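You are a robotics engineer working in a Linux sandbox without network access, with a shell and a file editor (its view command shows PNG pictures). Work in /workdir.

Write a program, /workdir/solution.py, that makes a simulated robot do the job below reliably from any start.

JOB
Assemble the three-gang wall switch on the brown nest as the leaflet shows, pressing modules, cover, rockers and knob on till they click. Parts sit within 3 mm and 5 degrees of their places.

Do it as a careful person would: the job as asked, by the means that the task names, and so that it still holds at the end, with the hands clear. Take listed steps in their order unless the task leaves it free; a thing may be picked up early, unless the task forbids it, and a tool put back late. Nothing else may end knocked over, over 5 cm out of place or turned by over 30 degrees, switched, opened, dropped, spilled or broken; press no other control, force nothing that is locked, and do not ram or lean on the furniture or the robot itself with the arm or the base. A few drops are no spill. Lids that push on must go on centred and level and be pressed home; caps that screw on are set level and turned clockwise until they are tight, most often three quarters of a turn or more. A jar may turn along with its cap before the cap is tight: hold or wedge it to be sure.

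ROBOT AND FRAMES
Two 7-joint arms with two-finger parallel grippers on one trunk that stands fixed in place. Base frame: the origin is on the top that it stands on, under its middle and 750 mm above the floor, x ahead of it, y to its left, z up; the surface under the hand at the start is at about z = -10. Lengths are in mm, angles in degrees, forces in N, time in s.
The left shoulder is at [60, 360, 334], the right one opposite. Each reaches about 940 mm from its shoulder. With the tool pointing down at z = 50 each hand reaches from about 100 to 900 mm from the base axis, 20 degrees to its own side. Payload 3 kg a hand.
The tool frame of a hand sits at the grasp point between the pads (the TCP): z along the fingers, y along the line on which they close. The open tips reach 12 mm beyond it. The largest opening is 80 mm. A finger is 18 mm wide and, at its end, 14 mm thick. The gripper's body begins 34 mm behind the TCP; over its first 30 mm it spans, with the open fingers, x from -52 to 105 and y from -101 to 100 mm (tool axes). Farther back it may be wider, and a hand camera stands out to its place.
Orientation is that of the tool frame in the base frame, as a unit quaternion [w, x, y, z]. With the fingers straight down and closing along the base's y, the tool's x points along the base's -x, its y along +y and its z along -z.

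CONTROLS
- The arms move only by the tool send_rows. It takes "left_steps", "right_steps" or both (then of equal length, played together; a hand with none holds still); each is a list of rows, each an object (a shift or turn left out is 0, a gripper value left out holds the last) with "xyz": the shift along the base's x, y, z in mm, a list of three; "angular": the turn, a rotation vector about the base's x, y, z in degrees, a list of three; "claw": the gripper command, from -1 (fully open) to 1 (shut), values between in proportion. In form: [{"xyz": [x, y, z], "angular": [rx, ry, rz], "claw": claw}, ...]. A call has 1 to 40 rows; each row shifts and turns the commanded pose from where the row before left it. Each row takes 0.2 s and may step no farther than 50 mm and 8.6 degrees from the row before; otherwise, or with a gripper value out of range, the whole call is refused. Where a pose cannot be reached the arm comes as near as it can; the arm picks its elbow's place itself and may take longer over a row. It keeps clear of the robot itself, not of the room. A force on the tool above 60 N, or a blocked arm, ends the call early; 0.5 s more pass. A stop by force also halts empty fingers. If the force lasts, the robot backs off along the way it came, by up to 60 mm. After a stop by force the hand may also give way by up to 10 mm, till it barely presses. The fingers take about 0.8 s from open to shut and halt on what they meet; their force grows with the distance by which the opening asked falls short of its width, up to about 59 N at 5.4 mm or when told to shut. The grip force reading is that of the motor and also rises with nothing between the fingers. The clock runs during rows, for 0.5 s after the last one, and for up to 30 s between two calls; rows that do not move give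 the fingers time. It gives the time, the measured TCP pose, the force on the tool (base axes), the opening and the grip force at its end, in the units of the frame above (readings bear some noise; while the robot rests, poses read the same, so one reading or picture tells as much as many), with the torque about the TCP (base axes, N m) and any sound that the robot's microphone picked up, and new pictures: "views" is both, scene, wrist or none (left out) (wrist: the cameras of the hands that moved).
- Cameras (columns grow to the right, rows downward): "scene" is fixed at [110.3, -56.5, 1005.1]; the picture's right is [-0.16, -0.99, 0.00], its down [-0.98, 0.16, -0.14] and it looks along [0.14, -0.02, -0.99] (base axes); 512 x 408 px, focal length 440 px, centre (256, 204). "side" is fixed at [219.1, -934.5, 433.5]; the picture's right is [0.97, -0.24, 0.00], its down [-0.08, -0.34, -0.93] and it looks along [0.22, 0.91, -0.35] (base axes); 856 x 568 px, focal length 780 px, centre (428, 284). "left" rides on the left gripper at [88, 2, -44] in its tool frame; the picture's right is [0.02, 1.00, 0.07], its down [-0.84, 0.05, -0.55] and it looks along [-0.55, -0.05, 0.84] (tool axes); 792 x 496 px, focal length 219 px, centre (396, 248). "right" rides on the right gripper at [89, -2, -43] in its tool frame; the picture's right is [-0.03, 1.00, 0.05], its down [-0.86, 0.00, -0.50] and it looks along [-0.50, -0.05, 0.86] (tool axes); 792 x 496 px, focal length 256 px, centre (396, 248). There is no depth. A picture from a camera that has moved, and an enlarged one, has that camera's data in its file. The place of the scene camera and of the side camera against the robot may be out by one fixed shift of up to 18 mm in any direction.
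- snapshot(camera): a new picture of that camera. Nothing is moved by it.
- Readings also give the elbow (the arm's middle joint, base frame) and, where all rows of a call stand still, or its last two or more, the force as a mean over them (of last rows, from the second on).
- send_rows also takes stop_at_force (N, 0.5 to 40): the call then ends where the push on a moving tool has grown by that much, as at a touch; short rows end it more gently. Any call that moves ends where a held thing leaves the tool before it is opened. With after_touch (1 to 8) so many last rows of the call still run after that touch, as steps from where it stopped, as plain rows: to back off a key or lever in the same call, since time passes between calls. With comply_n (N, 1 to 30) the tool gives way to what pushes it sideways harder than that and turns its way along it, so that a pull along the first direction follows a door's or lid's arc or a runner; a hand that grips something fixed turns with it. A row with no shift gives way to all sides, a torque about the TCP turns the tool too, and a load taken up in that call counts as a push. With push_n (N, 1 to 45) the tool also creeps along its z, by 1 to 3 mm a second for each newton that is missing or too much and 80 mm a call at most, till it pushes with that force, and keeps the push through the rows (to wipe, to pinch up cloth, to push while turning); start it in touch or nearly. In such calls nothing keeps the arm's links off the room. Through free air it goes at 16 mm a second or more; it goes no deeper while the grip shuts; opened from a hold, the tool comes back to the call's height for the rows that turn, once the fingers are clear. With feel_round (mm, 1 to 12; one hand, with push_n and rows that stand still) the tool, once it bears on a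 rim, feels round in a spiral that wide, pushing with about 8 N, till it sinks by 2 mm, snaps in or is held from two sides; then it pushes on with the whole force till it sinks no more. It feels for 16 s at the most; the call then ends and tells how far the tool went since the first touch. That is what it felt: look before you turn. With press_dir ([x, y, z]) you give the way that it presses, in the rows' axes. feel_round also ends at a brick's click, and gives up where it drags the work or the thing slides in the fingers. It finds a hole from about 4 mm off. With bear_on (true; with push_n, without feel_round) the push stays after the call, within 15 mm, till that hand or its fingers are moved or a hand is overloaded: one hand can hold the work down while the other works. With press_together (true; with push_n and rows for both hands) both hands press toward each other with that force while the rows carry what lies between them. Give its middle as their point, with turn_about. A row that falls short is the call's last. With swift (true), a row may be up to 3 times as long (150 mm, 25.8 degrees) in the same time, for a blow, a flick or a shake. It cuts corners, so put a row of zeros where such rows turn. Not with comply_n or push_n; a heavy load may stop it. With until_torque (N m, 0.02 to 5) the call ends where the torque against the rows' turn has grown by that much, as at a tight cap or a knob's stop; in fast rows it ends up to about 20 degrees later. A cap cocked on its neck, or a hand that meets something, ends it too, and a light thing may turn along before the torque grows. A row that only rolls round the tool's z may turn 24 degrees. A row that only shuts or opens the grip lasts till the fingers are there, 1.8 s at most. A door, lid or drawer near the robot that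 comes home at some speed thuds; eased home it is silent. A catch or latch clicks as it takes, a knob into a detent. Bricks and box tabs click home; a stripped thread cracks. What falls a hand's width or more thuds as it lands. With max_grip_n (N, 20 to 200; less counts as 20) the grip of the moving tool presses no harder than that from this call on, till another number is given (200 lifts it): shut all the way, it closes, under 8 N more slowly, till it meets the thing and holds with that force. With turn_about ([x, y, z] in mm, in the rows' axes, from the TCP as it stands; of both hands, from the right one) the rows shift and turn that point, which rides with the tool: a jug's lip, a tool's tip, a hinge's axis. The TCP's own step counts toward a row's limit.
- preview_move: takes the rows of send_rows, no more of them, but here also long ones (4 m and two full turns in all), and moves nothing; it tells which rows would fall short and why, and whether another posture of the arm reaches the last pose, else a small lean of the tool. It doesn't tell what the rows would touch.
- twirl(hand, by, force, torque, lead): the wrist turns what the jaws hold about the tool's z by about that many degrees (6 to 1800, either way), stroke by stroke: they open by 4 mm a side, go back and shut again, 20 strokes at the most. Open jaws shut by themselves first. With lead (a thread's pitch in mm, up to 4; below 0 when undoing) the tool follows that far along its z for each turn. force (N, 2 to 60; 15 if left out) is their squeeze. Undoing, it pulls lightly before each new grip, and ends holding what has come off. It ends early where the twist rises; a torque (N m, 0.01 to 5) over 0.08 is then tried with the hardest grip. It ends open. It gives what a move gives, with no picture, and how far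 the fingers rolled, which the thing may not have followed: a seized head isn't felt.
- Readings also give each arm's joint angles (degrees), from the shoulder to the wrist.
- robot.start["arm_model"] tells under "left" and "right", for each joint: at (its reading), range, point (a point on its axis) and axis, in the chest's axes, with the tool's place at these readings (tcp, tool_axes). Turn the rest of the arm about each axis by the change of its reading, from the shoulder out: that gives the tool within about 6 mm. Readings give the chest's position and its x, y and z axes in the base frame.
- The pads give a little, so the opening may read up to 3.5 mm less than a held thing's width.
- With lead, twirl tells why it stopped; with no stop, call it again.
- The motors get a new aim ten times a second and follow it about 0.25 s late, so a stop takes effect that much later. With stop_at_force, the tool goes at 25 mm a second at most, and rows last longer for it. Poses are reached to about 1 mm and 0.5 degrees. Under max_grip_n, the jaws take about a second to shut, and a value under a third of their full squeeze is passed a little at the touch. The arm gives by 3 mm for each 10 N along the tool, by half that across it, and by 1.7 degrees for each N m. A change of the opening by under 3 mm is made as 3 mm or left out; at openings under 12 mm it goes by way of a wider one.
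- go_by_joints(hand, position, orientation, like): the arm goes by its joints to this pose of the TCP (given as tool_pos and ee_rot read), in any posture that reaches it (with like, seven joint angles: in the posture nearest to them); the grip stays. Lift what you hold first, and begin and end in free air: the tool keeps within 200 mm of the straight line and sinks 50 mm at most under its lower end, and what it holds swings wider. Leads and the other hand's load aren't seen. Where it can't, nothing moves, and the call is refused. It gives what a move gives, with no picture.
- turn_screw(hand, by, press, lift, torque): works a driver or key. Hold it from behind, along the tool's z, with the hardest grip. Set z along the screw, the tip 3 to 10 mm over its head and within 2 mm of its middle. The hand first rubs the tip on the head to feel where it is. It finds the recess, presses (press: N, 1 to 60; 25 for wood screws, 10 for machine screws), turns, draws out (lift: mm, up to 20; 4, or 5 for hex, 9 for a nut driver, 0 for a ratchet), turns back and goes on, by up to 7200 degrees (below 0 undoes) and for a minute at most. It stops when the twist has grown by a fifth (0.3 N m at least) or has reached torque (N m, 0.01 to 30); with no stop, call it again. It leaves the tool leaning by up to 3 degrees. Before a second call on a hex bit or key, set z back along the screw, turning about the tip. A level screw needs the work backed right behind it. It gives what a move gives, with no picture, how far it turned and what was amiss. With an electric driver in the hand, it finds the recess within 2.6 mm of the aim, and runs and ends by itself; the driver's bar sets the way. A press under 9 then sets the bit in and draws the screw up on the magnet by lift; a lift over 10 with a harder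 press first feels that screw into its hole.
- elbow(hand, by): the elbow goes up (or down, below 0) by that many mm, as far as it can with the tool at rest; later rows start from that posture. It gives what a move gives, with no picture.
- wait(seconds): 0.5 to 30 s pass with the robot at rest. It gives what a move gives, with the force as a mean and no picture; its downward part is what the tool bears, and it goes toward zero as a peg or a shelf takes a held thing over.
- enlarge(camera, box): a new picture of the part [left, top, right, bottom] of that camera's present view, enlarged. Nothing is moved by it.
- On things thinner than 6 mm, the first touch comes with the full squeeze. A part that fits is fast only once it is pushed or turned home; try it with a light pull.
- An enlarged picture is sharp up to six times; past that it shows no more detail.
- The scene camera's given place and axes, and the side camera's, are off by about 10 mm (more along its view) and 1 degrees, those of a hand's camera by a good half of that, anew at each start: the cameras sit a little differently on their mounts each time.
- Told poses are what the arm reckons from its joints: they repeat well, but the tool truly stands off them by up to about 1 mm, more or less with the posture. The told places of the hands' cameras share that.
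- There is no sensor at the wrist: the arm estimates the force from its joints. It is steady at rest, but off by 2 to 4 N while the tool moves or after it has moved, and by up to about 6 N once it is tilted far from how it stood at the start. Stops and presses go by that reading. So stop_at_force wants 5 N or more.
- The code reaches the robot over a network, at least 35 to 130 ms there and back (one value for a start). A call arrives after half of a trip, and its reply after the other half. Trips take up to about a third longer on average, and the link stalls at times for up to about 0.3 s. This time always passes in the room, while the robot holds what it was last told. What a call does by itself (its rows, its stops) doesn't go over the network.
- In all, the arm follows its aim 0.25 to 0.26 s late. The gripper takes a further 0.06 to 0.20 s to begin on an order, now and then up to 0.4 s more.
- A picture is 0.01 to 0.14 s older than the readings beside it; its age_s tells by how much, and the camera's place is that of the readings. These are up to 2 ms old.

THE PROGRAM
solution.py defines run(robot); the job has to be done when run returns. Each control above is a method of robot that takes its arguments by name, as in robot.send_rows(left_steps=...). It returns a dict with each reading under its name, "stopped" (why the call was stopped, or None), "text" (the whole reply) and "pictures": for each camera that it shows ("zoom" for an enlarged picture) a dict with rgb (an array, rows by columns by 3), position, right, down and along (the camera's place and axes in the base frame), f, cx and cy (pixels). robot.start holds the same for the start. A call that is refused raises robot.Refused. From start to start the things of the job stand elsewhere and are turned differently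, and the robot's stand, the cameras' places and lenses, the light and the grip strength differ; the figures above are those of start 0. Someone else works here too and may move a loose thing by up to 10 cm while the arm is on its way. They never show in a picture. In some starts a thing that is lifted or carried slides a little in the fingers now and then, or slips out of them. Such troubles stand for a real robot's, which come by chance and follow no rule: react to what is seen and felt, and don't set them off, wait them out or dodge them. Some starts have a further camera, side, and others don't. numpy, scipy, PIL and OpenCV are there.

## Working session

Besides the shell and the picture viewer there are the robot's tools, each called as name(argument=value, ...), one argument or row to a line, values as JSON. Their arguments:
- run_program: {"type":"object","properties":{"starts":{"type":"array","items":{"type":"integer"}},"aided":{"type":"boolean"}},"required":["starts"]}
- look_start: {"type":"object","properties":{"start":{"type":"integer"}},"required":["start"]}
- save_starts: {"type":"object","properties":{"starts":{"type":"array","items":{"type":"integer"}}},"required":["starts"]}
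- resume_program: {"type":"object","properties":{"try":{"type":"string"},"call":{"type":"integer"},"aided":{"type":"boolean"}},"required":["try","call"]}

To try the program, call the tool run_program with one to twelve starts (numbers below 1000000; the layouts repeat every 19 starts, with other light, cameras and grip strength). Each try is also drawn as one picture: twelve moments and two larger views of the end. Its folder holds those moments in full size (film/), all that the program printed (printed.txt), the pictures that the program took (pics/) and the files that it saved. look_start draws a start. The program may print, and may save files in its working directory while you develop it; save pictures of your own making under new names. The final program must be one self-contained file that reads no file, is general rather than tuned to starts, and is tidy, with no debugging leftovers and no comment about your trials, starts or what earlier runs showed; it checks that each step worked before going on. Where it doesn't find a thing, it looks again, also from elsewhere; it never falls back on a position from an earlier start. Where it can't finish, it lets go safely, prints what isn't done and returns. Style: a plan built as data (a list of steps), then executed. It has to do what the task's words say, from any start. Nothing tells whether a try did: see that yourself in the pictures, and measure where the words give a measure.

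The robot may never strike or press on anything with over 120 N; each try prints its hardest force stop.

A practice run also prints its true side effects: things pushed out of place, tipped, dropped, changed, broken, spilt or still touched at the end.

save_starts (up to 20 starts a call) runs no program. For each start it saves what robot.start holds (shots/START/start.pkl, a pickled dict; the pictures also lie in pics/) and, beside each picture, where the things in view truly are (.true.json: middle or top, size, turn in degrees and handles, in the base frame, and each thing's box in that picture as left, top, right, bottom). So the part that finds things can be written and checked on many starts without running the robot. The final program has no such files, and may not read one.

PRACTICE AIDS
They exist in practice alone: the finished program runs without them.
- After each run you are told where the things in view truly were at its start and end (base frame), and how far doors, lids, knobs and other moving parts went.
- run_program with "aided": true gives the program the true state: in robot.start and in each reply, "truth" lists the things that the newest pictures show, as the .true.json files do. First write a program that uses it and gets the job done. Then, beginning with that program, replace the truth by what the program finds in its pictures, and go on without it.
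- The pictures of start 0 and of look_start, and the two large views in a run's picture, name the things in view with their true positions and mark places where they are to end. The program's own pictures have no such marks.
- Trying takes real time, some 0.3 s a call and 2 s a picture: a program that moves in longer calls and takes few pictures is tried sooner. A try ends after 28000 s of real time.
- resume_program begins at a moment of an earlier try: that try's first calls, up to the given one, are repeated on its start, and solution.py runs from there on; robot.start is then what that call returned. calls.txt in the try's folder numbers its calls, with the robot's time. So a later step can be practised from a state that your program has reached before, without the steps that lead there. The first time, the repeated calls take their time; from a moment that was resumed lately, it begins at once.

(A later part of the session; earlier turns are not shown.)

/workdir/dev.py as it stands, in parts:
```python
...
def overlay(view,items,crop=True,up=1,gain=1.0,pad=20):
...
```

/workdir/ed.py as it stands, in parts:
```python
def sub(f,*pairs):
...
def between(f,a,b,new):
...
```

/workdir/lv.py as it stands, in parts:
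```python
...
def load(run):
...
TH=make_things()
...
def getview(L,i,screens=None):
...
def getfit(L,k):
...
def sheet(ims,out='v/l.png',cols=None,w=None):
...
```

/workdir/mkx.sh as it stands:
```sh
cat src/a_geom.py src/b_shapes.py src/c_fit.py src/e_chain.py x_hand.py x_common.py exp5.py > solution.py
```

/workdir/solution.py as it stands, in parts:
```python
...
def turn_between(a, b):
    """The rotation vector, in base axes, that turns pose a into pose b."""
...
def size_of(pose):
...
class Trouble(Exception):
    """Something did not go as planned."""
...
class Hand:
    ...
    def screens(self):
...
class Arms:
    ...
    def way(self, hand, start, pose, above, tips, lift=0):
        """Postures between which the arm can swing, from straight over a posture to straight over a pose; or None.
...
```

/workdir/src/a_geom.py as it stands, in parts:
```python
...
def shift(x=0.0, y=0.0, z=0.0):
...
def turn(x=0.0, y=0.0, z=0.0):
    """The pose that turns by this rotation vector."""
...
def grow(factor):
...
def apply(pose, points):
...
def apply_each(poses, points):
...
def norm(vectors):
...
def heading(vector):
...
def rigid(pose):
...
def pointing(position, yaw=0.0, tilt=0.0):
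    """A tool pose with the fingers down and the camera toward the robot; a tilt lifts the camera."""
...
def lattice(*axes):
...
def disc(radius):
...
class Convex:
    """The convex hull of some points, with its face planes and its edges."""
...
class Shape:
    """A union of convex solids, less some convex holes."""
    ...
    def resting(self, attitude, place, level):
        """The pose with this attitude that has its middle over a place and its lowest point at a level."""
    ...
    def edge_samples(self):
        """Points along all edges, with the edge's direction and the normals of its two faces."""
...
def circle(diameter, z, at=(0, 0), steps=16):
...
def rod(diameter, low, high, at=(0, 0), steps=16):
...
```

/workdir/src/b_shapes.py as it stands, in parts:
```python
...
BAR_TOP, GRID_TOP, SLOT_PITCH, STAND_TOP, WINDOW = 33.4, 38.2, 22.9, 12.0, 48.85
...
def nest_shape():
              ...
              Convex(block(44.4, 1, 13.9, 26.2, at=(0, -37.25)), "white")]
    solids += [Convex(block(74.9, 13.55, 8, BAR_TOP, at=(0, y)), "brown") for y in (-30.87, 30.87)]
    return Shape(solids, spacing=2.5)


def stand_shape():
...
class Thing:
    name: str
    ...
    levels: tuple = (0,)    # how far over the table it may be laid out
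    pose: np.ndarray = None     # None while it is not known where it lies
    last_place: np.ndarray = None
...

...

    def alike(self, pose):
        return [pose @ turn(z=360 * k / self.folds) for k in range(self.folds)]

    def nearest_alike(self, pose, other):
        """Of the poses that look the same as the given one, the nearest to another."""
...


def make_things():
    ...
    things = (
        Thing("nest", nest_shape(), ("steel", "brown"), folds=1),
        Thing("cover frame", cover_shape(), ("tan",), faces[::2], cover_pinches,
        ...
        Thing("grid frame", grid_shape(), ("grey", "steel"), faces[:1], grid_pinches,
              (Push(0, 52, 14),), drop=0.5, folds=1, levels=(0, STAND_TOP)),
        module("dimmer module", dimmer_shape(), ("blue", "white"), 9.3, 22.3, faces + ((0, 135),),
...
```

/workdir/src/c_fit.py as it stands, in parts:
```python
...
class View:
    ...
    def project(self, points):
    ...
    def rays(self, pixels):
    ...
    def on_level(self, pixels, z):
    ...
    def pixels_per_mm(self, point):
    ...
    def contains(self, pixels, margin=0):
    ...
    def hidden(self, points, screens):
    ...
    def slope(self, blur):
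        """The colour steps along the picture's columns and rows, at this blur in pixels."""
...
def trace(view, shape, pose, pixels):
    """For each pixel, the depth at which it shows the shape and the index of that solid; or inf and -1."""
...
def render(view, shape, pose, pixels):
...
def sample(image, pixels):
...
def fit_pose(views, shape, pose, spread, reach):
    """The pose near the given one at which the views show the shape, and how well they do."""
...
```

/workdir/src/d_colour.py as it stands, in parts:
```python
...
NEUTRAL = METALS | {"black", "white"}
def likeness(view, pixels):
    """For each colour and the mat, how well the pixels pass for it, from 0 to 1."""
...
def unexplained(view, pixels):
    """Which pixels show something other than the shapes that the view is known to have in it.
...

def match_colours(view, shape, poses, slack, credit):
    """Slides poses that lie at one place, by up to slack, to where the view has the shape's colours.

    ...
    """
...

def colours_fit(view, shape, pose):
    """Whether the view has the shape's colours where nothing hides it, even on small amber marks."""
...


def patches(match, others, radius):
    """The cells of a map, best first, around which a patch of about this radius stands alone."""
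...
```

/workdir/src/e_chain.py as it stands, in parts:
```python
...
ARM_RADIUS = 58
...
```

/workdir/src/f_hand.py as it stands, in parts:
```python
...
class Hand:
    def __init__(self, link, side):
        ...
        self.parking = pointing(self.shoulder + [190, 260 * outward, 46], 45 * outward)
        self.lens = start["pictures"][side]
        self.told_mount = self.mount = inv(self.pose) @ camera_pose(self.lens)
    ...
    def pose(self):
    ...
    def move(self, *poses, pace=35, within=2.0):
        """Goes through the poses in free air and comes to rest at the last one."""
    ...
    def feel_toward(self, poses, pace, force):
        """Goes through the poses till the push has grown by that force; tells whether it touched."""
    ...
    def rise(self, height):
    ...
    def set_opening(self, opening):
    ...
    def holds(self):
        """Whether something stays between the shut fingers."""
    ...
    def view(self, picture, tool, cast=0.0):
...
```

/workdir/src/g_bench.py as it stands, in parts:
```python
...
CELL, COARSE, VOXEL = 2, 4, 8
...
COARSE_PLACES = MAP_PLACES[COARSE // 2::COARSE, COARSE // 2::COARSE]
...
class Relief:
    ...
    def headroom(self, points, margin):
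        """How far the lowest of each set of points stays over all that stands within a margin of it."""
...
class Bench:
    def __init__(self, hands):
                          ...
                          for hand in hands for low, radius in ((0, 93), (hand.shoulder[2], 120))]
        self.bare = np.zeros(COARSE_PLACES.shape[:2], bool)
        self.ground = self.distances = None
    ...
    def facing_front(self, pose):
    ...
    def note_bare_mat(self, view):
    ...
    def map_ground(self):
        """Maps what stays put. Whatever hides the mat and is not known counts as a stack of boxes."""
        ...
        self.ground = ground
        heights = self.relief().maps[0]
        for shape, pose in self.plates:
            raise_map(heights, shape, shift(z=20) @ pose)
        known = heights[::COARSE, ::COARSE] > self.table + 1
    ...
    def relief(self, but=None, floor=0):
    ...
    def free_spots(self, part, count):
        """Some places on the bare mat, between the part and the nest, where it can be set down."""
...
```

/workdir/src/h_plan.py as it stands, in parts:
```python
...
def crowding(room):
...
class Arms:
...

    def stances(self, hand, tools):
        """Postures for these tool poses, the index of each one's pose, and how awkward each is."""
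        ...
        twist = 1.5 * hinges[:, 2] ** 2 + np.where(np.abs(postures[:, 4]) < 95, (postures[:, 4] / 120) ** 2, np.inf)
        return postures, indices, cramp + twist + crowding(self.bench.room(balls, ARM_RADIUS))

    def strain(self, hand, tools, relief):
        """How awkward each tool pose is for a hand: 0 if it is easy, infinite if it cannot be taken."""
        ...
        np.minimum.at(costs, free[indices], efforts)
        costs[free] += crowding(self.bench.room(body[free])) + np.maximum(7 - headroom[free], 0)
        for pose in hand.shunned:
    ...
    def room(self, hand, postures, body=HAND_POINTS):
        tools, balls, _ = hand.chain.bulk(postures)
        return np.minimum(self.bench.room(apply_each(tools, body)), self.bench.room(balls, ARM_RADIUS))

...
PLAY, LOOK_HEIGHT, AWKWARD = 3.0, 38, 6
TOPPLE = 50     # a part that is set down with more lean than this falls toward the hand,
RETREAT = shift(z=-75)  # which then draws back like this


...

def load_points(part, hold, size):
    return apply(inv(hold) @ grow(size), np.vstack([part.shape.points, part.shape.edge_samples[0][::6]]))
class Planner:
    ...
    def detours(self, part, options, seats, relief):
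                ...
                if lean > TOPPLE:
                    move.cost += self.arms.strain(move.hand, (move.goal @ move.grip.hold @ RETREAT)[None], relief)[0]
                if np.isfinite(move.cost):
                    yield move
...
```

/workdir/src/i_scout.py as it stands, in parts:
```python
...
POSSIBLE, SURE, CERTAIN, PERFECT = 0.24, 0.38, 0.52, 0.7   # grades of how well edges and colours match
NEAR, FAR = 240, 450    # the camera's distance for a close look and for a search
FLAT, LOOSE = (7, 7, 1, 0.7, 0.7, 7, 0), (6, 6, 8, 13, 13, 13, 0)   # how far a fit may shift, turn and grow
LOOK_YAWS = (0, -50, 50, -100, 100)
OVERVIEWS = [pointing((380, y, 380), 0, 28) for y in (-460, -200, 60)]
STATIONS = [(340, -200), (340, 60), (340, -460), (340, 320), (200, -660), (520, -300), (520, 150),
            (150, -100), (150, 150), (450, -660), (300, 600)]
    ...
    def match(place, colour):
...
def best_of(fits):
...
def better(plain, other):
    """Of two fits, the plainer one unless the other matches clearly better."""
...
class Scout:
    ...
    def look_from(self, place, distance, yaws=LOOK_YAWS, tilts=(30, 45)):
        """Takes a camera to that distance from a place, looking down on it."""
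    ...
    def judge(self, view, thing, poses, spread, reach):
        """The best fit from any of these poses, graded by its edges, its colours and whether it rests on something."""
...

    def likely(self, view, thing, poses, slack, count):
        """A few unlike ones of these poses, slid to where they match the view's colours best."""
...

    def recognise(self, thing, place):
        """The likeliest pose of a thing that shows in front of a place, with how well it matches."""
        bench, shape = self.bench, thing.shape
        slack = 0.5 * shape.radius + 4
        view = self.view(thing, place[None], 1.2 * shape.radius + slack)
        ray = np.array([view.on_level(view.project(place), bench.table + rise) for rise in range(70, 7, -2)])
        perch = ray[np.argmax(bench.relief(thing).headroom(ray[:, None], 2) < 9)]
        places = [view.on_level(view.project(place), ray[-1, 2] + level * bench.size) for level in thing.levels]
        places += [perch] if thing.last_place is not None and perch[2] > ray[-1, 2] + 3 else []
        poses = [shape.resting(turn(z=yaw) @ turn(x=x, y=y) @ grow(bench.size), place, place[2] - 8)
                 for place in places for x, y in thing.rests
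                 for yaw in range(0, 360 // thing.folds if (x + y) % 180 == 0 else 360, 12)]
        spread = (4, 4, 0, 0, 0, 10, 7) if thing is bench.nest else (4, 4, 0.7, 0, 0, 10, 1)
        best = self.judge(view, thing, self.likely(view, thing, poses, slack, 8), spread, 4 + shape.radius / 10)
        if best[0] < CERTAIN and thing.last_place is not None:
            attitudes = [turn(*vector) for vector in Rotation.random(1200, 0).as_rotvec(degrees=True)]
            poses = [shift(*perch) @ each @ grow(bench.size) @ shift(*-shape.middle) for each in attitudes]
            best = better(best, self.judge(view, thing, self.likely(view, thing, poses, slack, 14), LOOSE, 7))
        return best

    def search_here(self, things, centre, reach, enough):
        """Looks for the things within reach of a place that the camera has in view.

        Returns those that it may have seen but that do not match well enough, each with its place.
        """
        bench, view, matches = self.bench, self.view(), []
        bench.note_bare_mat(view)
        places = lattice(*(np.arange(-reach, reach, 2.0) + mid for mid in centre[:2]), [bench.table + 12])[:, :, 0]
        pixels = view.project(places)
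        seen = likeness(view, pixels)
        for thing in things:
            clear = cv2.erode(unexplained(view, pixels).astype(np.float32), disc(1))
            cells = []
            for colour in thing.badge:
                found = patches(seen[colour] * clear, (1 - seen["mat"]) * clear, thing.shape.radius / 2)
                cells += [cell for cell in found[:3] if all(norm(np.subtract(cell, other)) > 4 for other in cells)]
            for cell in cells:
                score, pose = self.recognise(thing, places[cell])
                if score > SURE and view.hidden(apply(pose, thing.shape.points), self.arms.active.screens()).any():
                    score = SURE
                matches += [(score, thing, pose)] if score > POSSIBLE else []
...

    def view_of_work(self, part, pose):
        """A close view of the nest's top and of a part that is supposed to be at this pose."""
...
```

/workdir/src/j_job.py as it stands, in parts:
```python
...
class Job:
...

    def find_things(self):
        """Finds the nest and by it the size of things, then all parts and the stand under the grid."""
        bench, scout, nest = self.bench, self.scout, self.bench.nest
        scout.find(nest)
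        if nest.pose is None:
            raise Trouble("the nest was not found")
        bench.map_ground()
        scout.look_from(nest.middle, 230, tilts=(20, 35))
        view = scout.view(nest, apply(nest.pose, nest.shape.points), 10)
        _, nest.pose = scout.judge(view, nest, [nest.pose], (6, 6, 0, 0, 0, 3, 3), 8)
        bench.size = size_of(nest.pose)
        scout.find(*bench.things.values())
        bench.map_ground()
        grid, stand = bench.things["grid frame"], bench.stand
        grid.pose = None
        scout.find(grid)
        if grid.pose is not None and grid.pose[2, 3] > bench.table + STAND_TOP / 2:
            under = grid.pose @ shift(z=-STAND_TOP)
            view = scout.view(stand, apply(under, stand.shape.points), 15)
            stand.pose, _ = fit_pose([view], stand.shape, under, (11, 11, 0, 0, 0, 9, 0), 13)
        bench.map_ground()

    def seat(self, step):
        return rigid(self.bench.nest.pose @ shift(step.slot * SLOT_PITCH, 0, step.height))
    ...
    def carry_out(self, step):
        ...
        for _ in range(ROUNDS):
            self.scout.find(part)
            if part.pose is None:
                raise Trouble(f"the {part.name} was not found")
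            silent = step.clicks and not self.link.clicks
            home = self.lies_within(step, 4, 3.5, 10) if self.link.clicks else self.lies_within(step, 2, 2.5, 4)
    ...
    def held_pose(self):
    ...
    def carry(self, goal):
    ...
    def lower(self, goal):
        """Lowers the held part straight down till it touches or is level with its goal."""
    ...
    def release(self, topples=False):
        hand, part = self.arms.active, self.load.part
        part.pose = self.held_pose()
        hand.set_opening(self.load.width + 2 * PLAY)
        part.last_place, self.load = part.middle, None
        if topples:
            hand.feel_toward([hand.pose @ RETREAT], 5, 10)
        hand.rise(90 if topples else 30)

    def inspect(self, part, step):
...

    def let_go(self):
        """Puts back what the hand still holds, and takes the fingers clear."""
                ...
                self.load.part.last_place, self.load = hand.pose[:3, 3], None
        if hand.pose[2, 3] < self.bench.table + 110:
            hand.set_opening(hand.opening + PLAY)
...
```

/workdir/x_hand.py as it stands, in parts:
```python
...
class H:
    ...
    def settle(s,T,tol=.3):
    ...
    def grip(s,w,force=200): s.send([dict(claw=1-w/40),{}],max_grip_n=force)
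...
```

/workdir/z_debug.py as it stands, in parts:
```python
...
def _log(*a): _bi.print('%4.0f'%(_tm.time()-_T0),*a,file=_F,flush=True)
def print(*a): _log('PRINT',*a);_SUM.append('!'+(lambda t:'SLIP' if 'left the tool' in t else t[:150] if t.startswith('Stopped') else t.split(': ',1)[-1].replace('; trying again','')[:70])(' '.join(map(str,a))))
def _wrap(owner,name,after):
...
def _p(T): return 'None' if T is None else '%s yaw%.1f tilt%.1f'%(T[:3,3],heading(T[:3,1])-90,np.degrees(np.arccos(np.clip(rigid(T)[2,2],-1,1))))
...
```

```bash
cd /workdir && cp -r src src_bak46 && cat > e1.py <<'E'
from ed import *
sub('b_shapes.py','''for y in (-30.87, 30.87)]
    return Shape(solids, spacing=2.5)''','''for y in (-30.87, 30.87)]
    solids += [Convex(rod(13, 8, 9, at) + circle(8, 13.5, at), "white") for at in itertools.product((-58, 58), (-38, 38))]
    return Shape(solids, spacing=2.5)''')
# the parked arm's shoulder
sub('f_hand.py','''        self.lens = start''','''        self.bulge = self.shoulder + [58, -39 * outward, 0]     # the end of the parked arm's shoulder joint
        self.lens = start''')
sub('h_plan.py','''    def stances(self, hand, tools):''','''    def clearance(self, hand, points, radius=0):
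        """How far each set of balls on an arm stays from the things on the bench and from the other arm."""
        other = self.left if hand is self.right else self.right
        return np.minimum(self.bench.room(points, radius), norm(points - other.bulge).min(-1) - 86 - radius)

    def stances(self, hand, tools):''',
'crowding(self.bench.room(balls, ARM_RADIUS))','crowding(self.clearance(hand, balls, ARM_RADIUS))',
'crowding(self.bench.room(body[free]))','crowding(self.clearance(hand, body[free]))',
'np.minimum(self.bench.room(apply_each(tools, body)), self.bench.room(balls, ARM_RADIUS))','np.minimum(self.clearance(hand, apply_each(tools, body)), self.clearance(hand, balls, ARM_RADIUS))',
'''TOPPLE = 50     # a part that is set down with more lean than this falls toward the hand,
RETREAT = shift(z=-75)  # which then draws back like this
''','''TOPPLE = 50     # a part that is set down with more lean than this falls toward the hand
''',
'''def load_points(''','''def retreat(tool, table):
    """The poses by which the fingers duck out from under a part that has toppled onto them."""
    yaw = heading(tool[:3, 1]) - 90
    return np.array([shift(*tool[:2, 3], table) @ turn(z=yaw) @ pointing((back, 0, 24), 0, tilt)
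                     for back, tilt in ((40, 45), (95, 15))])


def load_points(''',
'''                    move.cost += self.arms.strain(move.hand, (move.goal @ move.grip.hold @ RETREAT)[None], relief)[0]
''','''                    way_out = retreat(move.goal @ move.grip.hold, self.bench.table)
                    move.cost += self.arms.strain(move.hand, way_out, relief).max()
''')
sub('j_job.py','''        hand.set_opening(self.load.width + 2 * PLAY)
        part.last_place, self.load = part.middle, None
        if topples:
            hand.feel_toward([hand.pose @ RETREAT], 5, 10)
        hand.rise(90 if topples else 30)
''','''        hand.set_opening(self.load.width + (20 if topples else 2 * PLAY))
        part.last_place, self.load = part.middle, None
        if topples:
            hand.feel_toward(retreat(hand.pose, self.bench.table), 4, 12)
        hand.rise(30)
''')
between('j_job.py','    def let_go(self):','        if hand.pose[2, 3] < self.bench.table + 110','''    def put_back(self):
        """Sets the held part down where it came from, or else on a free spot."""
        bench, hand, part, origin = self.bench, self.arms.active, self.load.part, self.load.origin
        goals = [origin] + [rigid(part.shape.resting(origin @ grow(bench.size), spot, bench.table))
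                            for spot in bench.free_spots(part, 4)]
        for goal in goals:
            with suppress(Trouble):
                if hand.holds():
                    self.carry(goal)
                break
        if hand.holds():
            self.lower(goal)
            self.release()

    def let_go(self):
        """Puts back what the hand still holds, and takes the fingers clear."""
        hand = self.arms.active
        if self.load is not None:
            hand.rise(15)
            self.put_back()
        if self.load is not None:
            self.load.part.last_place, self.load = hand.pose[:3, 3], None
''')
E
python3 e1.py; cat ed.py; sed -n '/def put_back/,/^def run/p' src/j_job.py
```

```text
def sub(f,*pairs):
    s=open('/workdir/src/'+f).read()
    for a,b in zip(pairs[::2],pairs[1::2]):
        assert s.count(a)==1,(f,a,s.count(a));s=s.replace(a,b)
    open('/workdir/src/'+f,'w').write(s)
def between(f,a,b,new):
    s=open('/workdir/src/'+f).read();assert s.count(a)==1,(a,s.count(a));i=s.index(a);j=s.index(b,i+1) if b else len(s)
    open('/workdir/src/'+f,'w').write(s[:i]+new+s[j:])
    def put_back(self):
        """Sets the held part down where it came from, or else on a free spot."""
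        bench, hand, part, origin = self.bench, self.arms.active, self.load.part, self.load.origin
        goals = [origin] + [rigid(part.shape.resting(origin @ grow(bench.size), spot, bench.table))
                            for spot in bench.free_spots(part, 4)]
        for goal in goals:
            with suppress(Trouble):
                if hand.holds():
                    self.carry(goal)
                break
        if hand.holds():
            self.lower(goal)
            self.release()

    def let_go(self):
        """Puts back what the hand still holds, and takes the fingers clear."""
        hand = self.arms.active
        if self.load is not None:
            hand.rise(15)
            self.put_back()
        if self.load is not None:
            self.load.part.last_place, self.load = hand.pose[:3, 3], None
        if hand.pose[2, 3] < self.bench.table + 110:
            hand.set_opening(hand.opening + PLAY)
            hand.rise(20)


def run(robot):
```

```bash
cd /workdir && cat > t1.py <<'E'
from lv import *
ims=[]
for run,vs in (('045_start21',(65,66,69)),('045_start22',(50,51,56)),('045_start26',(62,63,68))):
    L=load(run)
    for v in vs: ims.append((getview(L,v).rgb,'%s v%d'%(run,v)))
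    print(run,L['table'],L['size'],L['stand'] is None)
sheet(ims,w=400)
E
python3 t1.py
```

```text
045_start21 -7.14 0.962702513267569 False
045_start22 -9.139999999999999 0.9280022969687555 False
045_start26 -1.1400000000000001 0.9579625800903222 False
```

View /workdir/v/l.png

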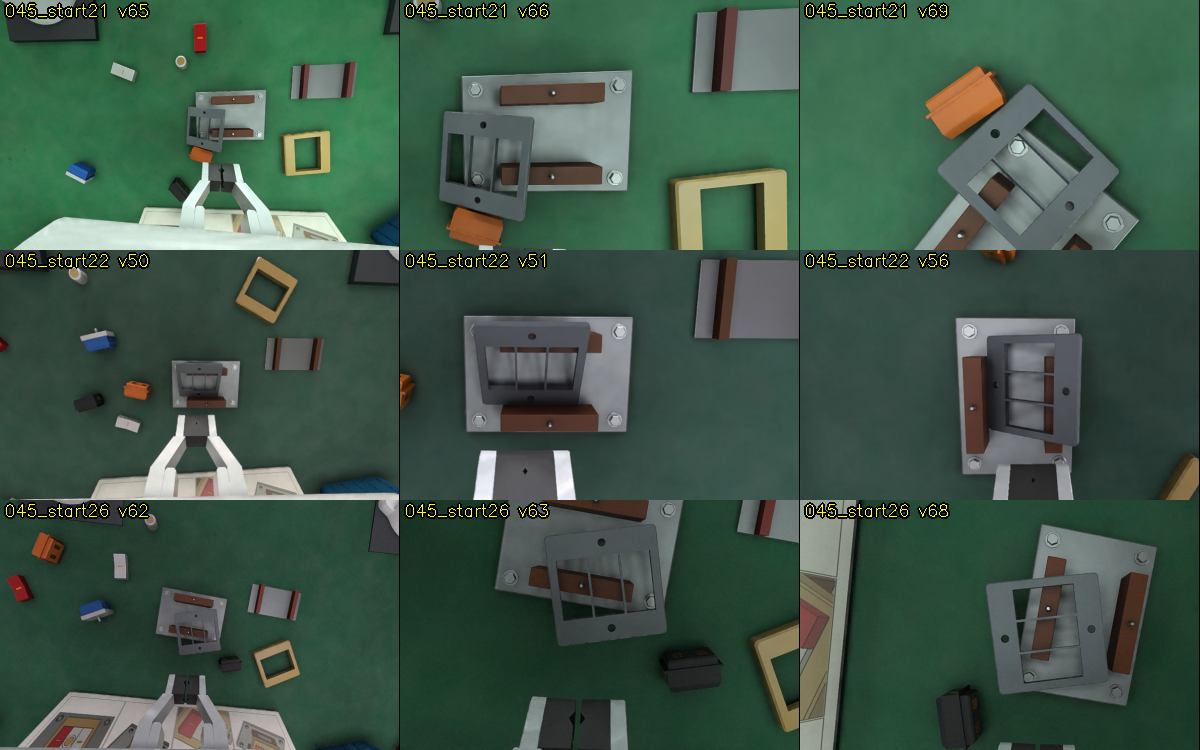

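```bash
cd /workdir && cat > e1.py <<'E'
from ed import *
between('d_colour.py','def match_colours(','def colours_fit(','''def bearings(dx, dy, faint):
    """Steps in a picture as vectors at twice their angle, about one long unless they are fainter than that."""
    doubled = np.stack([dx * dx - dy * dy, 2 * dx * dy], -1).sum(-2)
    return doubled / (norm(doubled)[..., None] + faint ** 2)


def correlate(image, pattern):
    return cv2.matchTemplate(image.astype(np.float32), pattern.astype(np.float32), cv2.TM_CCORR)


class Cutout:
    """A coarse part of a view, in which a shape may lie with its middle within some slack of a place."""

    def __init__(self, view, shape, place, slack):
        self.view, self.shape = view, shape
        cell = shape.radius / 19
        self.steps = int(slack / cell)
        self.pitch = cell * view.pixels_per_mm(place) * norm(view.rays(view.project(place)))
        offsets = self.pitch * np.arange(-23 - self.steps, 24 + self.steps)
        self.pixels = view.project(place) + lattice(offsets, offsets)
        self.clear, self.seen = unexplained(view, self.pixels), likeness(view, self.pixels)

    @cached_property
    def new_edges(self):
        """The view's edges, less those of the shapes that it is known to have in it."""
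        depths, solids = np.swapaxes([trace(self.view, *screen, self.pixels) for screen in self.view.screens], 0, 1)
        labels = 100 * depths.argmin(0) + np.take_along_axis(solids, depths.argmin(0)[None], 0)[0]
        new = (ndimage.morphological_gradient(labels, 3) == 0) & self.view.contains(self.pixels)
        slopes = (sample(image, self.pixels) for image in self.view.slope(max(0.7, round(self.pitch) / 2)))
        return bearings(*slopes, 0.05) * new[..., None]

    def draw(self, pose):
        window = slice(self.steps, self.steps + 47)
        return render(self.view, self.shape, pose, self.pixels[window, window])

    def colour_match(self, drawn, credit):
        """How well a drawn shape's colours match, from 0 to 1, for each slide.

        Pixels that other things may account for match with the given credit.
        """
        colours = np.array([solid.colour for solid in self.shape.solids] + [""])
        inside, own = drawn >= 0, np.max([self.seen[colour] for colour in colours[:-1]], 0) * self.clear
        halo = cv2.dilate(inside.astype(np.uint8), disc(2)) > ndimage.binary_fill_holes(inside)
        hits = sum(correlate(np.where(self.clear, self.seen[colour], credit), colours[drawn] == colour)
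                   for colour in set(colours[:-1]))
        return hits / (inside.sum() + 1 + correlate(own, halo))

    def outline_match(self, drawn):
        """How well a drawn shape's outline matches, up to 1, for each slide."""
        mask = cv2.GaussianBlur((drawn >= 0).astype(np.float32), (0, 0), 0.5)[..., None]
        rim = bearings(*(ndimage.sobel(mask, axis) for axis in (0, 1)), 40)
        return correlate(self.new_edges, rim) / (norm(rim).sum() + 3)

    def slid(self, pose, scores):
        """The best of the scores, and the pose slid to where it has that one."""
        slide = np.array(np.unravel_index(scores.argmax(), scores.shape)) - self.steps
        middle = apply(pose, self.shape.middle)
        moved = self.view.on_level(self.view.project(middle) + self.pitch * slide, middle[2])
        return float(scores.max()), shift(*(moved - middle)) @ pose


def agreement(view, shape, pose):
    """How well the colours of a shape at this pose match the view; less if most of it would be hidden."""
    in_sight = 1 - view.hidden(apply(pose, shape.edge_samples[0][::3]), view.screens).mean()
    cutout = Cutout(view, shape, apply(pose, shape.middle), 0)
    return cutout.colour_match(cutout.draw(pose), 0.7).item() * min(in_sight / 0.4, 1)


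''')
E
python3 e1.py; cat > t2.py <<'E'
from lv import *
ims=[]
for run,vs,true in (('045_start21',(66,69),(328,-46,13)),('045_start22',(51,56),(337,-3,19)),('045_start26',(63,68),(354,-100,34))):
    L=load(run);sh=TH['grid frame'].shape
    for v in vs:
        V=getview(L,v);V.screens+=[(TH['nest'].shape,L['nest']),(stand_shape(),L['stand'])]
        t=time.time();place=V.on_level(V.project(np.array(true)+[12,-15,0]),L['table']+30)
        C=Cutout(V,sh,place,32)
        R=[turn(*x) for x in Rotation.random(1200,0).as_rotvec(degrees=True)]
        M=[]
        for r in R:
            p=shift(*place)@r@grow(L['size'])@shift(*-sh.middle);d=C.draw(p)
            M.append(C.slid(p,C.outline_match(d)*C.colour_match(d,0.7)))
        M.sort(key=lambda m:-m[0]);t1=time.time()-t
        F=[fit_pose([V],sh,p,LOOSE,7) for s,p in M[:8]];F=[fit_pose([V],sh,p,LOOSE,3.5) for p,q in F]
        print(run,v,'%.1fs %.1fs'%(t1,time.time()-t),np.array([m[0] for m in M[:8]]),np.array([q for p,q in F]))
        p,q=max(F,key=lambda f:f[1]);print('   ',apply(p,sh.middle),true,agreement(V,sh,p),colours_fit(V,sh,p))
        ims.append((overlay(V,[(sh,p)],crop=False),'%s v%d q%.2f'%(run,v,q)))
sheet(ims,w=400)
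E
OMP_NUM_THREADS=1 python3 t2.py
```

```text
045_start21 66 2.8s 4.1s [0.24 0.22 0.22 0.21 0.19 0.19 0.18 0.18] [0.67 0.67 0.67 0.67 0.29 0.67 0.66 0.21]
    [326.76 -45.84  13.5 ] (328, -46, 13) 0.609721843771311 True
045_start21 69 2.9s 4.3s [0.24 0.24 0.23 0.22 0.22 0.22 0.22 0.22] [0.37 0.36 0.62 0.63 0.36 0.36 0.37 0.62]
    [326.85 -45.67  13.41] (328, -46, 13) 0.6288682180117047 True
045_start22 51 2.9s 4.1s [0.34 0.31 0.3  0.3  0.29 0.29 0.29 0.27] [0.61 0.61 0.35 0.6  0.61 0.35 0.61 0.32]
    [336.95  -3.59  18.12] (337, -3, 19) 0.7278508405733891 True
045_start22 56 2.8s 4.1s [0.37 0.37 0.35 0.33 0.33 0.33 0.33 0.32] [0.64 0.65 0.64 0.65 0.64 0.65 0.64 0.64]
    [337.03  -3.47  18.59] (337, -3, 19) 0.7626740538883968 True
045_start26 63 2.8s 4.0s [0.33 0.3  0.3  0.29 0.29 0.28 0.25 0.25] [0.65 0.2  0.23 0.65 0.35 0.65 0.29 0.27]
    [ 353.95 -100.03   33.77] (354, -100, 34) 0.7792257225181236 True
045_start26 68 2.8s 4.0s [0.31 0.27 0.26 0.24 0.23 0.22 0.22 0.21] [0.65 0.65 0.65 0.65 0.65 0.65 0.63 0.65]
    [ 353.78 -100.39   33.56] (354, -100, 34) 0.7264012324419241 True
```

```bash
cd /workdir && cat > e1.py <<'E'
from ed import *
between('d_colour.py','def agreement(','def patches(','''def agreement(view, shape, pose):
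    """How well the colours of a shape at this pose match the view; less if most of it would be hidden.

    Colours that other things may account for count the more, the more its outline is its own.
    """
    in_sight = 1 - view.hidden(apply(pose, shape.edge_samples[0][::3]), view.screens).mean()
    cutout = Cutout(view, shape, apply(pose, shape.middle), 0)
    drawn = cutout.draw(pose)
    credit = np.clip(0.3 + 1.2 * cutout.outline_match(drawn).item(), 0.3, 0.95)
    return cutout.colour_match(drawn, credit).item() * min(in_sight / 0.4, 1)


def colours_fit(view, shape, pose):
    """Whether the view has the shape's colours where nothing hides it, even on small coloured marks."""
    corners, camera = view.project(apply(pose, shape.points)), view.pose[:3, 3]
    pixels = lattice(*np.linspace(corners.min(0), corners.max(0), 70).T).reshape(-1, 2)
    depths, solids = trace(view, shape, pose, pixels)
    shown = np.isfinite(depths) & view.contains(pixels)
    others = [screen for screen in view.screens if screen[0] is not shape]
    shown[shown] = ~view.hidden(camera + view.rays(pixels[shown]) * depths[shown, None], others)
    seen, colours = likeness(view, pixels[shown]), np.array([solid.colour for solid in shape.solids])[solids[shown]]
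    fits = np.array([seen[colour][index] > 0.1 for index, colour in enumerate(colours)])
    marks = [fits[colours == colour] for colour in set(colours) - NEUTRAL]
    return fits.sum() > 0.45 * len(fits) and all(len(mark) < 25 or mark.mean() > 0.2 for mark in marks)


''')
E
python3 e1.py; cat > t3.py <<'E'
from lv import *
import os
OLD={}
for _f in sorted(glob.glob('/workdir/src_bak46/[a-d]*.py')): exec(compile(open(_f).read(),_f,'exec'),OLD)
def one(d):
    L=pickle.load(open(d,'rb'));out=[];done=set()
    for k,f in sorted(enumerate(L['fits']),key=lambda e:-e[1]['q']):
        n=f['name']
        if n not in TH or f['q']<0.38 or (n,f['view']) in done or tuple(f['spread'])==(3,3,2,0,0,2,0): continue
        done.add((n,f['view']))
        try: V,sh,f=getfit(L,k)
        except Exception: continue
        kind={4:'rec',7:'chk',6:'loose'}.get(f['spread'][0],'insp')
        if f['spread'][1]==0.4: kind='hold'
        r=dict(run=d.split('/')[3],k=k,n=n,q=f['q'],kind=kind,c0=OLD['colours_fit'](V,sh,f['pose']),c1=colours_fit(V,sh,f['pose']))
        if kind in('rec','chk','loose'): r.update(a0=OLD['agreement'](V,sh,f['pose']),a1=agreement(V,sh,f['pose']))
        out.append(r)
    return out
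if __name__=='__main__':
    from multiprocessing import Pool
    R=sum(Pool(2).map(one,sorted(glob.glob('/workdir/runs/0[34]*/log.pkl'))[-36:]),[]);pickle.dump(R,open('v/t3.pkl','wb'))
    print(len(R),len({r['run'] for r in R}))
    for r in R:
        g=lambda i:r['c%d'%i] and ('a0' not in r or r['q']*r['a%d'%i]>0.38)
        if g(0)!=g(1): print(r['run'],'f%d'%r['k'],r['n'],r['kind'],'q%.2f'%r['q'],r['c0'],r['c1'],'%.2f %.2f'%(r.get('a0',0),r.get('a1',0)))
E
OMP_NUM_THREADS=1 python3 t3.py
```

```text
1755 29
035_start5 f30 dimmer module rec q0.54 True False 0.78 0.78
036_start10 f70 light module rec q0.73 True False 0.79 0.79
036_start10 f221 light module loose q0.68 True False 0.93 0.93
036_start12 f39 light module rec q0.47 True False 0.87 0.87
036_start13 f35 dimmer module rec q0.81 True False 0.80 0.80
036_start13 f108 grid frame loose q0.63 True True 0.73 0.59
036_start13 f45 light module rec q0.61 True False 0.83 0.83
036_start13 f73 light module rec q0.59 True False 0.93 0.93
036_start6 f65 light module rec q0.49 True False 0.94 0.94
036_start9 f26 dimmer module rec q0.59 True False 0.86 0.86
038_start11 f2409 white rocker loose q0.70 False True 0.83 0.84
038_start15 f12 dimmer module rec q0.69 True False 0.77 0.77
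038_start15 f22 dimmer module rec q0.57 True False 0.73 0.67
038_start16 f41 dimmer module rec q0.61 True False 0.78 0.78
043_start14 f37 dimmer module rec q0.49 True False 0.78 0.78
043_start17 f136 light module rec q0.54 True False 0.82 0.84
043_start18 f40 dimmer module rec q0.51 True False 0.77 0.77
044_start14 f46 dimmer module rec q0.49 True False 0.78 0.78
044_start17 f117 light module rec q0.53 True False 0.82 0.84
044_start18 f38 dimmer module rec q0.51 True False 0.77 0.77
045_start21 f93 light module rec q0.72 True False 0.60 0.60
045_start21 f98 light module rec q0.62 True False 0.80 0.80
045_start21 f21 dimmer module rec q0.60 True False 0.90 0.90
045_start21 f168 grid frame loose q0.59 True True 0.65 0.57
045_start22 f19 dimmer module rec q0.52 True False 0.78 0.78
045_start26 f41 dimmer module rec q0.73 True False 0.73 0.73
045_start26 f124 light module rec q0.61 True False 0.65 0.65
046_start38 f905 knob loose q0.64 True True 0.70 0.55
046_start38 f513 knob loose q0.56 True True 0.71 0.64
046_start38 f414 knob loose q0.54 True True 0.72 0.67
046_start38 f127 knob rec q0.51 True False 0.76 0.76
046_start38 f141 knob rec q0.50 True False 0.76 0.76
046_start40 f70 light module rec q0.66 True False 0.75 0.75
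046_start40 f39 dimmer module rec q0.62 True False 0.77 0.77
046_start45 f42 dimmer module rec q0.76 True False 0.86 0.86
046_start45 f80 light module rec q0.67 True False 0.60 0.60
046_start45 f87 light module rec q0.61 True False 0.90 0.90
046_start48 f64 light module rec q0.69 True False 0.80 0.80
046_start52 f967 dimmer module loose q0.69 True False 0.72 0.72
046_start52 f96 light module rec q0.68 True False 0.79 0.79
046_start52 f302 dimmer module loose q0.65 True False 0.78 0.78
046_start52 f616 dimmer module loose q0.64 True False 0.74 0.75
046_start52 f1311 dimmer module loose q0.63 True False 0.69 0.65
046_start52 f226 dimmer module loose q0.59 True True 0.70 0.46
046_start52 f1478 dimmer module loose q0.58 True False 0.72 0.72
046_start52 f1757 dimmer module loose q0.57 True False 0.71 0.71
046_start52 f1651 dimmer module loose q0.57 True False 0.69 0.69
046_start52 f1915 dimmer module loose q0.56 True False 0.69 0.69
046_start52 f36 dimmer module rec q0.53 True False 0.74 0.74
```

```bash
cd /workdir && python3 lv.py 035_start5 f30 036_start10 f70 f221 036_start13 f35 f108 f45 f73 038_start15 f12 043_start17 f136 045_start21 f93 f168 046_start45 f42 f87 046_start48 f64 046_start38 f905 f631
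```

```text
(no output)
```

View /workdir/v/l.png

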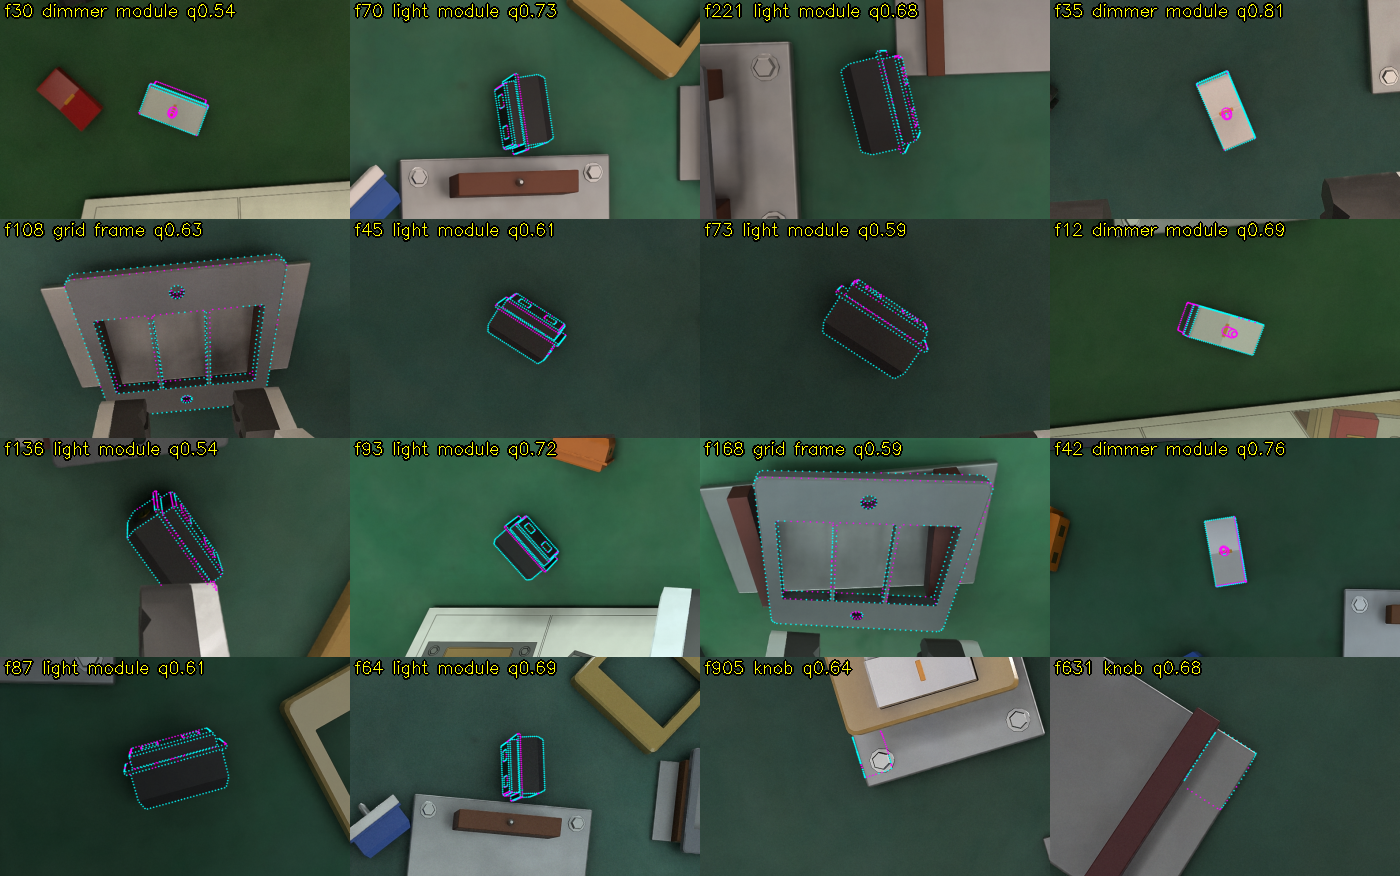

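```bash
cd /workdir && cat > e1.py <<'E'
from ed import *
sub('d_colour.py','for colour in set(colours) - NEUTRAL]','for colour in ("amber", "blue", "tan")]',
 'credit = np.clip(0.3 + 1.2 * cutout.outline_match(drawn).item(), 0.3, 0.95)','credit = min(0.55 + cutout.outline_match(drawn).item(), 0.95)',
'''    def slid(self, pose, scores):
        """The best of the scores, and the pose slid to where it has that one."""
        slide = np.array(np.unravel_index(scores.argmax(), scores.shape)) - self.steps
        middle = apply(pose, self.shape.middle)
        moved = self.view.on_level(self.view.project(middle) + self.pitch * slide, middle[2])
        return float(scores.max()), shift(*(moved - middle)) @ pose
''','''    def slid(self, pose, scores):
        """The best of the scores, and the pose slid to where it has that one."""
        slide = np.array(np.unravel_index(scores.argmax(), scores.shape)) - self.steps
        middle = apply(pose, self.shape.middle)
        moved = self.view.on_level(self.view.project(middle) + self.pitch * slide, middle[2])
        return float(scores.max()), shift(*(moved - middle)) @ pose

    def likely(self, poses, match, least, count):
        """A few unlike ones of these poses, slid to where they match best."""
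        matches = sorted((self.slid(pose, match(self.draw(pose))) for pose in poses), key=lambda each: -each[0])
        chosen = []
        for score, pose in matches:
            if len(chosen) < count and score > max(least, 0.75 * matches[0][0]) and all(
                    norm(turn_between(rigid(pose), rigid(other))) > 20 or abs(pose[2, 3] - other[2, 3]) > 5
                    for other in chosen):
                chosen.append(pose)
        return chosen
''')
between('i_scout.py','    def likely(self','    def view_of_work(','''    def recognise(self, thing, place):
        """The likeliest pose of a thing that shows in front of a place, with how well it matches.

        A thing that has gone astray may lie on other things and lean in any way.
        """
        bench, shape, astray = self.bench, thing.shape, thing.last_place is not None
        slack = 0.6 * shape.radius + 4
        view = self.view(thing, place[None], 1.1 * shape.radius + slack)
        ray = np.array([view.on_level(view.project(place), bench.table + rise) for rise in range(70, 7, -2)])
        perch = ray[np.argmax(bench.relief(thing).headroom(ray[:, None], 2) < 9)] if astray else ray[-1]
        places = [view.on_level(view.project(place), ray[-1, 2] + level * bench.size) for level in thing.levels]
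        places += [perch] if perch[2] > ray[-1, 2] + 3 else []
        cutout = Cutout(view, shape, places[-1], slack)
        poses = [shape.resting(turn(z=yaw) @ turn(x=x, y=y) @ grow(bench.size), place, place[2] - 8)
                 for place in places for x, y in thing.rests
                 for yaw in range(0, 360 // thing.folds if (x + y) % 180 == 0 else 360, 12)]
        poses = cutout.likely(poses, lambda drawn: cutout.colour_match(drawn, 0.2), 0.38, 8)
        best = self.judge(view, thing, poses, thing.leeway, 4 + shape.radius / 10)
        if best[0] < CERTAIN and astray:
            attitudes = [turn(*vector) for vector in Rotation.random(1600, 0).as_rotvec(degrees=True)]
            poses = [shift(*perch) @ each @ grow(bench.size) @ shift(*-shape.middle)
                     for each in attitudes if thing.folds > 1 or each[2, 2] > 0]
            poses = cutout.likely(poses, lambda drawn: cutout.colour_match(drawn, 0.7) * cutout.outline_match(drawn),
                                  0.13, 12)
            best = better(best, self.judge(view, thing, poses, LOOSE, 7))
        return best if thing.folds > 1 or best[1] is None else (best[0], bench.facing_front(best[1]))

    def sightings(self, things, centre, reach):
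        """What the camera may show of the things within reach of a place: grade, thing and pose, best first."""
        bench, view, found = self.bench, self.view(), []
        bench.note_bare_mat(view)
        places = lattice(*(np.arange(-reach, reach, 2.0) + mid for mid in centre[:2]), [bench.table + 12])[:, :, 0]
        pixels = view.project(places)
        seen = likeness(view, pixels)
        for thing in things:
            clear = cv2.erode(unexplained(view, pixels).astype(np.float32), disc(1))
            cells = []
            for colour in thing.badge:
                best = patches(seen[colour] * clear, (1 - seen["mat"]) * clear, thing.shape.radius / 2)[:3]
                cells += [cell for cell in best if all(norm(np.subtract(cell, other)) > 4 for other in cells)]
            for cell in cells:
                score, pose = self.recognise(thing, places[cell])
                if score > SURE and view.hidden(apply(pose, thing.shape.points), self.arms.active.screens()).any():
                    score = SURE
                found += [(score, thing, pose)] if score > POSSIBLE else []
                if score > PERFECT:
                    view.screens.append((thing.shape, pose))
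                    break
        return sorted(found, key=lambda sighting: -sighting[0])

    def confirm(self, thing, score, pose):
        """The thing's pose if this sighting is beyond doubt or if two looks from different sides agree; else None."""
        looks, place = [], apply(pose, thing.shape.middle)
        for more in (True, True, False):
            if score > PERFECT or score > POSSIBLE and any(
                    max(score, grade) > SURE and thing.differ(pose, other) < 6 for grade, other in looks):
                return pose
            looks += [(score, pose)] if score > POSSIBLE else []
            if not more or score <= POSSIBLE and best_of(looks)[0] < SURE:
                break
            camera = self.arms.active.pose @ self.arms.active.mount
            with suppress(Trouble):
                self.look_from(place, ASLANT, heading(camera[:3, 3] - place) + LOOK_YAWS, (5, 20))
            score, pose = self.recognise(thing, place)
        return None

    def find(self, *wanted):
        """Looks for those things whose poses are not known, first near where they were, then all over the bench."""
        wanted = [thing for thing in wanted if thing.pose is None]
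        self.searches += bool(wanted)
        lookouts = [(thing.last_place, distance, np.roll(LOOK_YAWS, self.searches) + spin)
                    for thing in wanted if thing.last_place is not None
                    for distance, spin in ((NEAR, 0), (NEAR + 90, 180), (NEAR - 40, 90))]
        for place, distance, yaws in lookouts + [(station, FAR, LOOK_YAWS) for station in STATIONS]:
            missing = [thing for thing in wanted if thing.pose is None]
            if not missing:
                return
            with suppress(Trouble):
                self.look_from([*place[:2], self.bench.table], distance, yaws)
                for score, thing, pose in self.sightings(missing, place, 0.7 * distance):
                    if thing.pose is None and all(norm((other.middle - apply(pose, thing.shape.middle))[:2]) > 20
                                                  for other in missing if other.pose is not None):
                        thing.settle(self.confirm(thing, score, pose))
                self.bench.map_ground()

    def check(self, thing):
        """Measures a thing anew from close by; forgets its pose if it is not there."""
        view = self.view(thing, apply(thing.pose, thing.shape.points), 12)
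        poses = [rigid(thing.pose) @ grow(self.bench.size)]
        score, pose = better(*(self.judge(view, thing, poses, spread, 9) for spread in (FLAT, LOOSE)))
        thing.settle(pose if score > SURE else None)
        return thing.pose is not None

''')
sub('i_scout.py','''NEAR, FAR = 240, 450    # the camera's distance for a close look and for a search
''','''NEAR, ASLANT, FAR = 240, 265, 450   # the camera's distance for a close look, one from the side and a search
''','LOOK_YAWS = (0, -50, 50, -100, 100)','LOOK_YAWS = np.array([0, -50, 50, -100, 100])')
sub('b_shapes.py','''    pose: np.ndarray = None ''','''    leeway: tuple = (4, 4, 0.7, 0, 0, 10, 1)    # how far a first fit may shift, turn and grow it
    pose: np.ndarray = None ''',
'''    def alike(self, pose):''','''    def settle(self, pose):
        """Takes this as the thing's pose, and keeps its last place if that is not known."""
        self.pose = pose
        self.last_place = self.last_place if pose is None else self.middle

    def differ(self, pose, other):
        """How far the thing's corners lie apart in two poses, as far as that shows."""
        return norm(apply(self.nearest_alike(pose, other), self.shape.points) - apply(other, self.shape.points)).max()

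    def alike(self, pose):''',
'("steel", "brown"), folds=1),','("steel", "brown"), folds=1, leeway=(4, 4, 0, 0, 0, 10, 7)),',
'levels=(0, STAND_TOP)),','levels=(0, STAND_TOP), leeway=(4, 4, 3, 0, 0, 10, 0)),')
sub('g_bench.py','''        heights = self.relief().maps[0]
        for shape''','''        heights = self.relief().maps[0]
        self.bare |= ndimage.binary_dilation((heights > ground + 1)[::COARSE, ::COARSE])
        for shape''',
'''        self.bare = np.zeros(COARSE_PLACES.shape[:2], bool)''','''        self.bare = np.zeros(COARSE_PLACES.shape[:2], bool)     # where the mat or a small thing has been seen''')
between('j_job.py','    def find_things(self):','    def seat(self','''    def find_things(self):
        """Finds the nest and by it the size of things, then the grid with its stand, then the other parts."""
        bench, scout = self.bench, self.scout
        nest, grid, stand = bench.nest, bench.things["grid frame"], bench.stand
        self.need(nest)
        scout.look_from(nest.middle, 230, tilts=(20, 35))
        view = scout.view(nest, apply(nest.pose, nest.shape.points), 10)
        nest.pose, _ = fit_pose([view], nest.shape, nest.pose, (6, 6, 0, 0, 0, 3, 3), 8)
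        bench.size = size_of(nest.pose)
        self.need(grid)
        if grid.pose[2, 3] > bench.table + STAND_TOP / 2:
            under = shift(z=bench.table - grid.pose[2, 3]) @ grid.pose
            view = scout.view(stand, apply(under, stand.shape.points), 15)
            stand.pose, _ = fit_pose([view], stand.shape, under, (11, 11, 0, 0, 0, 9, 0), 13)
        scout.find(*bench.things.values())

    def need(self, thing):
        for _ in range(2):
            self.scout.find(thing)
        if thing.pose is None:
            raise Trouble(f"the {thing.name} was not found")

''')
sub('j_job.py','''            self.scout.find(part)
            if part.pose is None:
                raise Trouble(f"the {part.name} was not found")
''','''            self.need(part)
''','''        part.pose = self.held_pose()
        hand.set_opening(self.load.width + (20 if topples else 2 * PLAY))
        part.last_place, self.load = part.middle, None
''','''        part.settle(self.held_pose())
        hand.set_opening(self.load.width + (20 if topples else 2 * PLAY))
        self.load = None
''')
E
python3 e1.py; cat >> z_debug.py <<'E'
_wrap(Scout,'confirm',lambda r,s,t,sc,p:_log('CONFIRM',t.name,'%.2f'%sc,_p(p),'->',_p(r)))
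E
cat src/*.py z_debug.py z_drop.py > solution.py; python3 -m pyflakes solution.py 2>/dev/null | head
```

```text
(no output)
```

run_program(
  starts=[21],
  aided=true,
)

```text
start 21: the program ran to its end; ended at 1790 s after 1148 calls; force stops 1, the hardest at 80 N; side effects: none; picture: runs/049_start21/film.png
truly, at the start (base frame, mm): grid frame middle [235.0, 166.0, 7.0], turned -95.0 degrees; light switch module middle [464.0, -96.0, 4.0], turned -48.0 degrees; dimmer module middle [440.0, -320.0, 4.0], turned 154.0 degrees; heater switch module middle [383.0, -50.0, 4.0], turned 165.0 degrees; cover frame middle [375.0, 156.0, -2.0], turned 9.0 degrees; white rocker middle [220.0, -210.0, -3.0], turned 159.0 degrees; red rocker middle [160.0, -57.0, -3.0], turned 92.0 degrees; dimmer knob middle [204.0, -92.0, 0.0], turned 69.0 degrees; boxed wall switch middle [650.0, -406.0, 88.0], turned -41.0 degrees; boxed wall switch middle [651.0, -405.0, 50.0], turned -44.0 degrees; boxed wall switch middle [652.0, -403.0, 12.0], turned -47.0 degrees; switch leaflet middle [601.0, 22.0, 117.0], turned -87.0 degrees; switch bench bin middle [533.0, 394.0, 23.0], turned -43.0 degrees; strip bench bin middle [874.0, -354.0, 23.0], turned 71.0 degrees
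truly, at the end (base frame, mm): grid frame middle [304.0, 5.0, 28.0], turned -88.0 degrees; light switch module middle [303.0, 27.0, 26.0], turned 92.0 degrees; dimmer module middle [304.0, 5.0, 32.0], turned -88.0 degrees; heater switch module middle [305.0, -17.0, 26.0], turned -88.0 degrees; cover frame middle [304.0, 5.0, 32.0], turned 92.0 degrees; white rocker middle [303.0, 27.0, 40.0], turned -88.0 degrees; red rocker middle [305.0, -17.0, 40.0], turned 92.0 degrees; dimmer knob middle [304.0, 5.0, 47.0], turned 63.0 degrees
ldh wkr table -7.2 size 0.963 grid:R DROP !dropped grid:R dimm:R DROP !dropped dimm:R snap33 heat:L DROP !dropped heat:L snap32 ligh:L~ ligh:R DROP !dropped ligh:R snap37 cove:R DROP !dropped cove:R snap33 red :L DROP !dropped red :L snap1 whit:L DROP !dropped whit:R snap0 knob:R DROP !dropped !it is not where it was !the fingers closed to 13 mm instead of 20 knob:L~ knob:L snap39 | 1583 s
```

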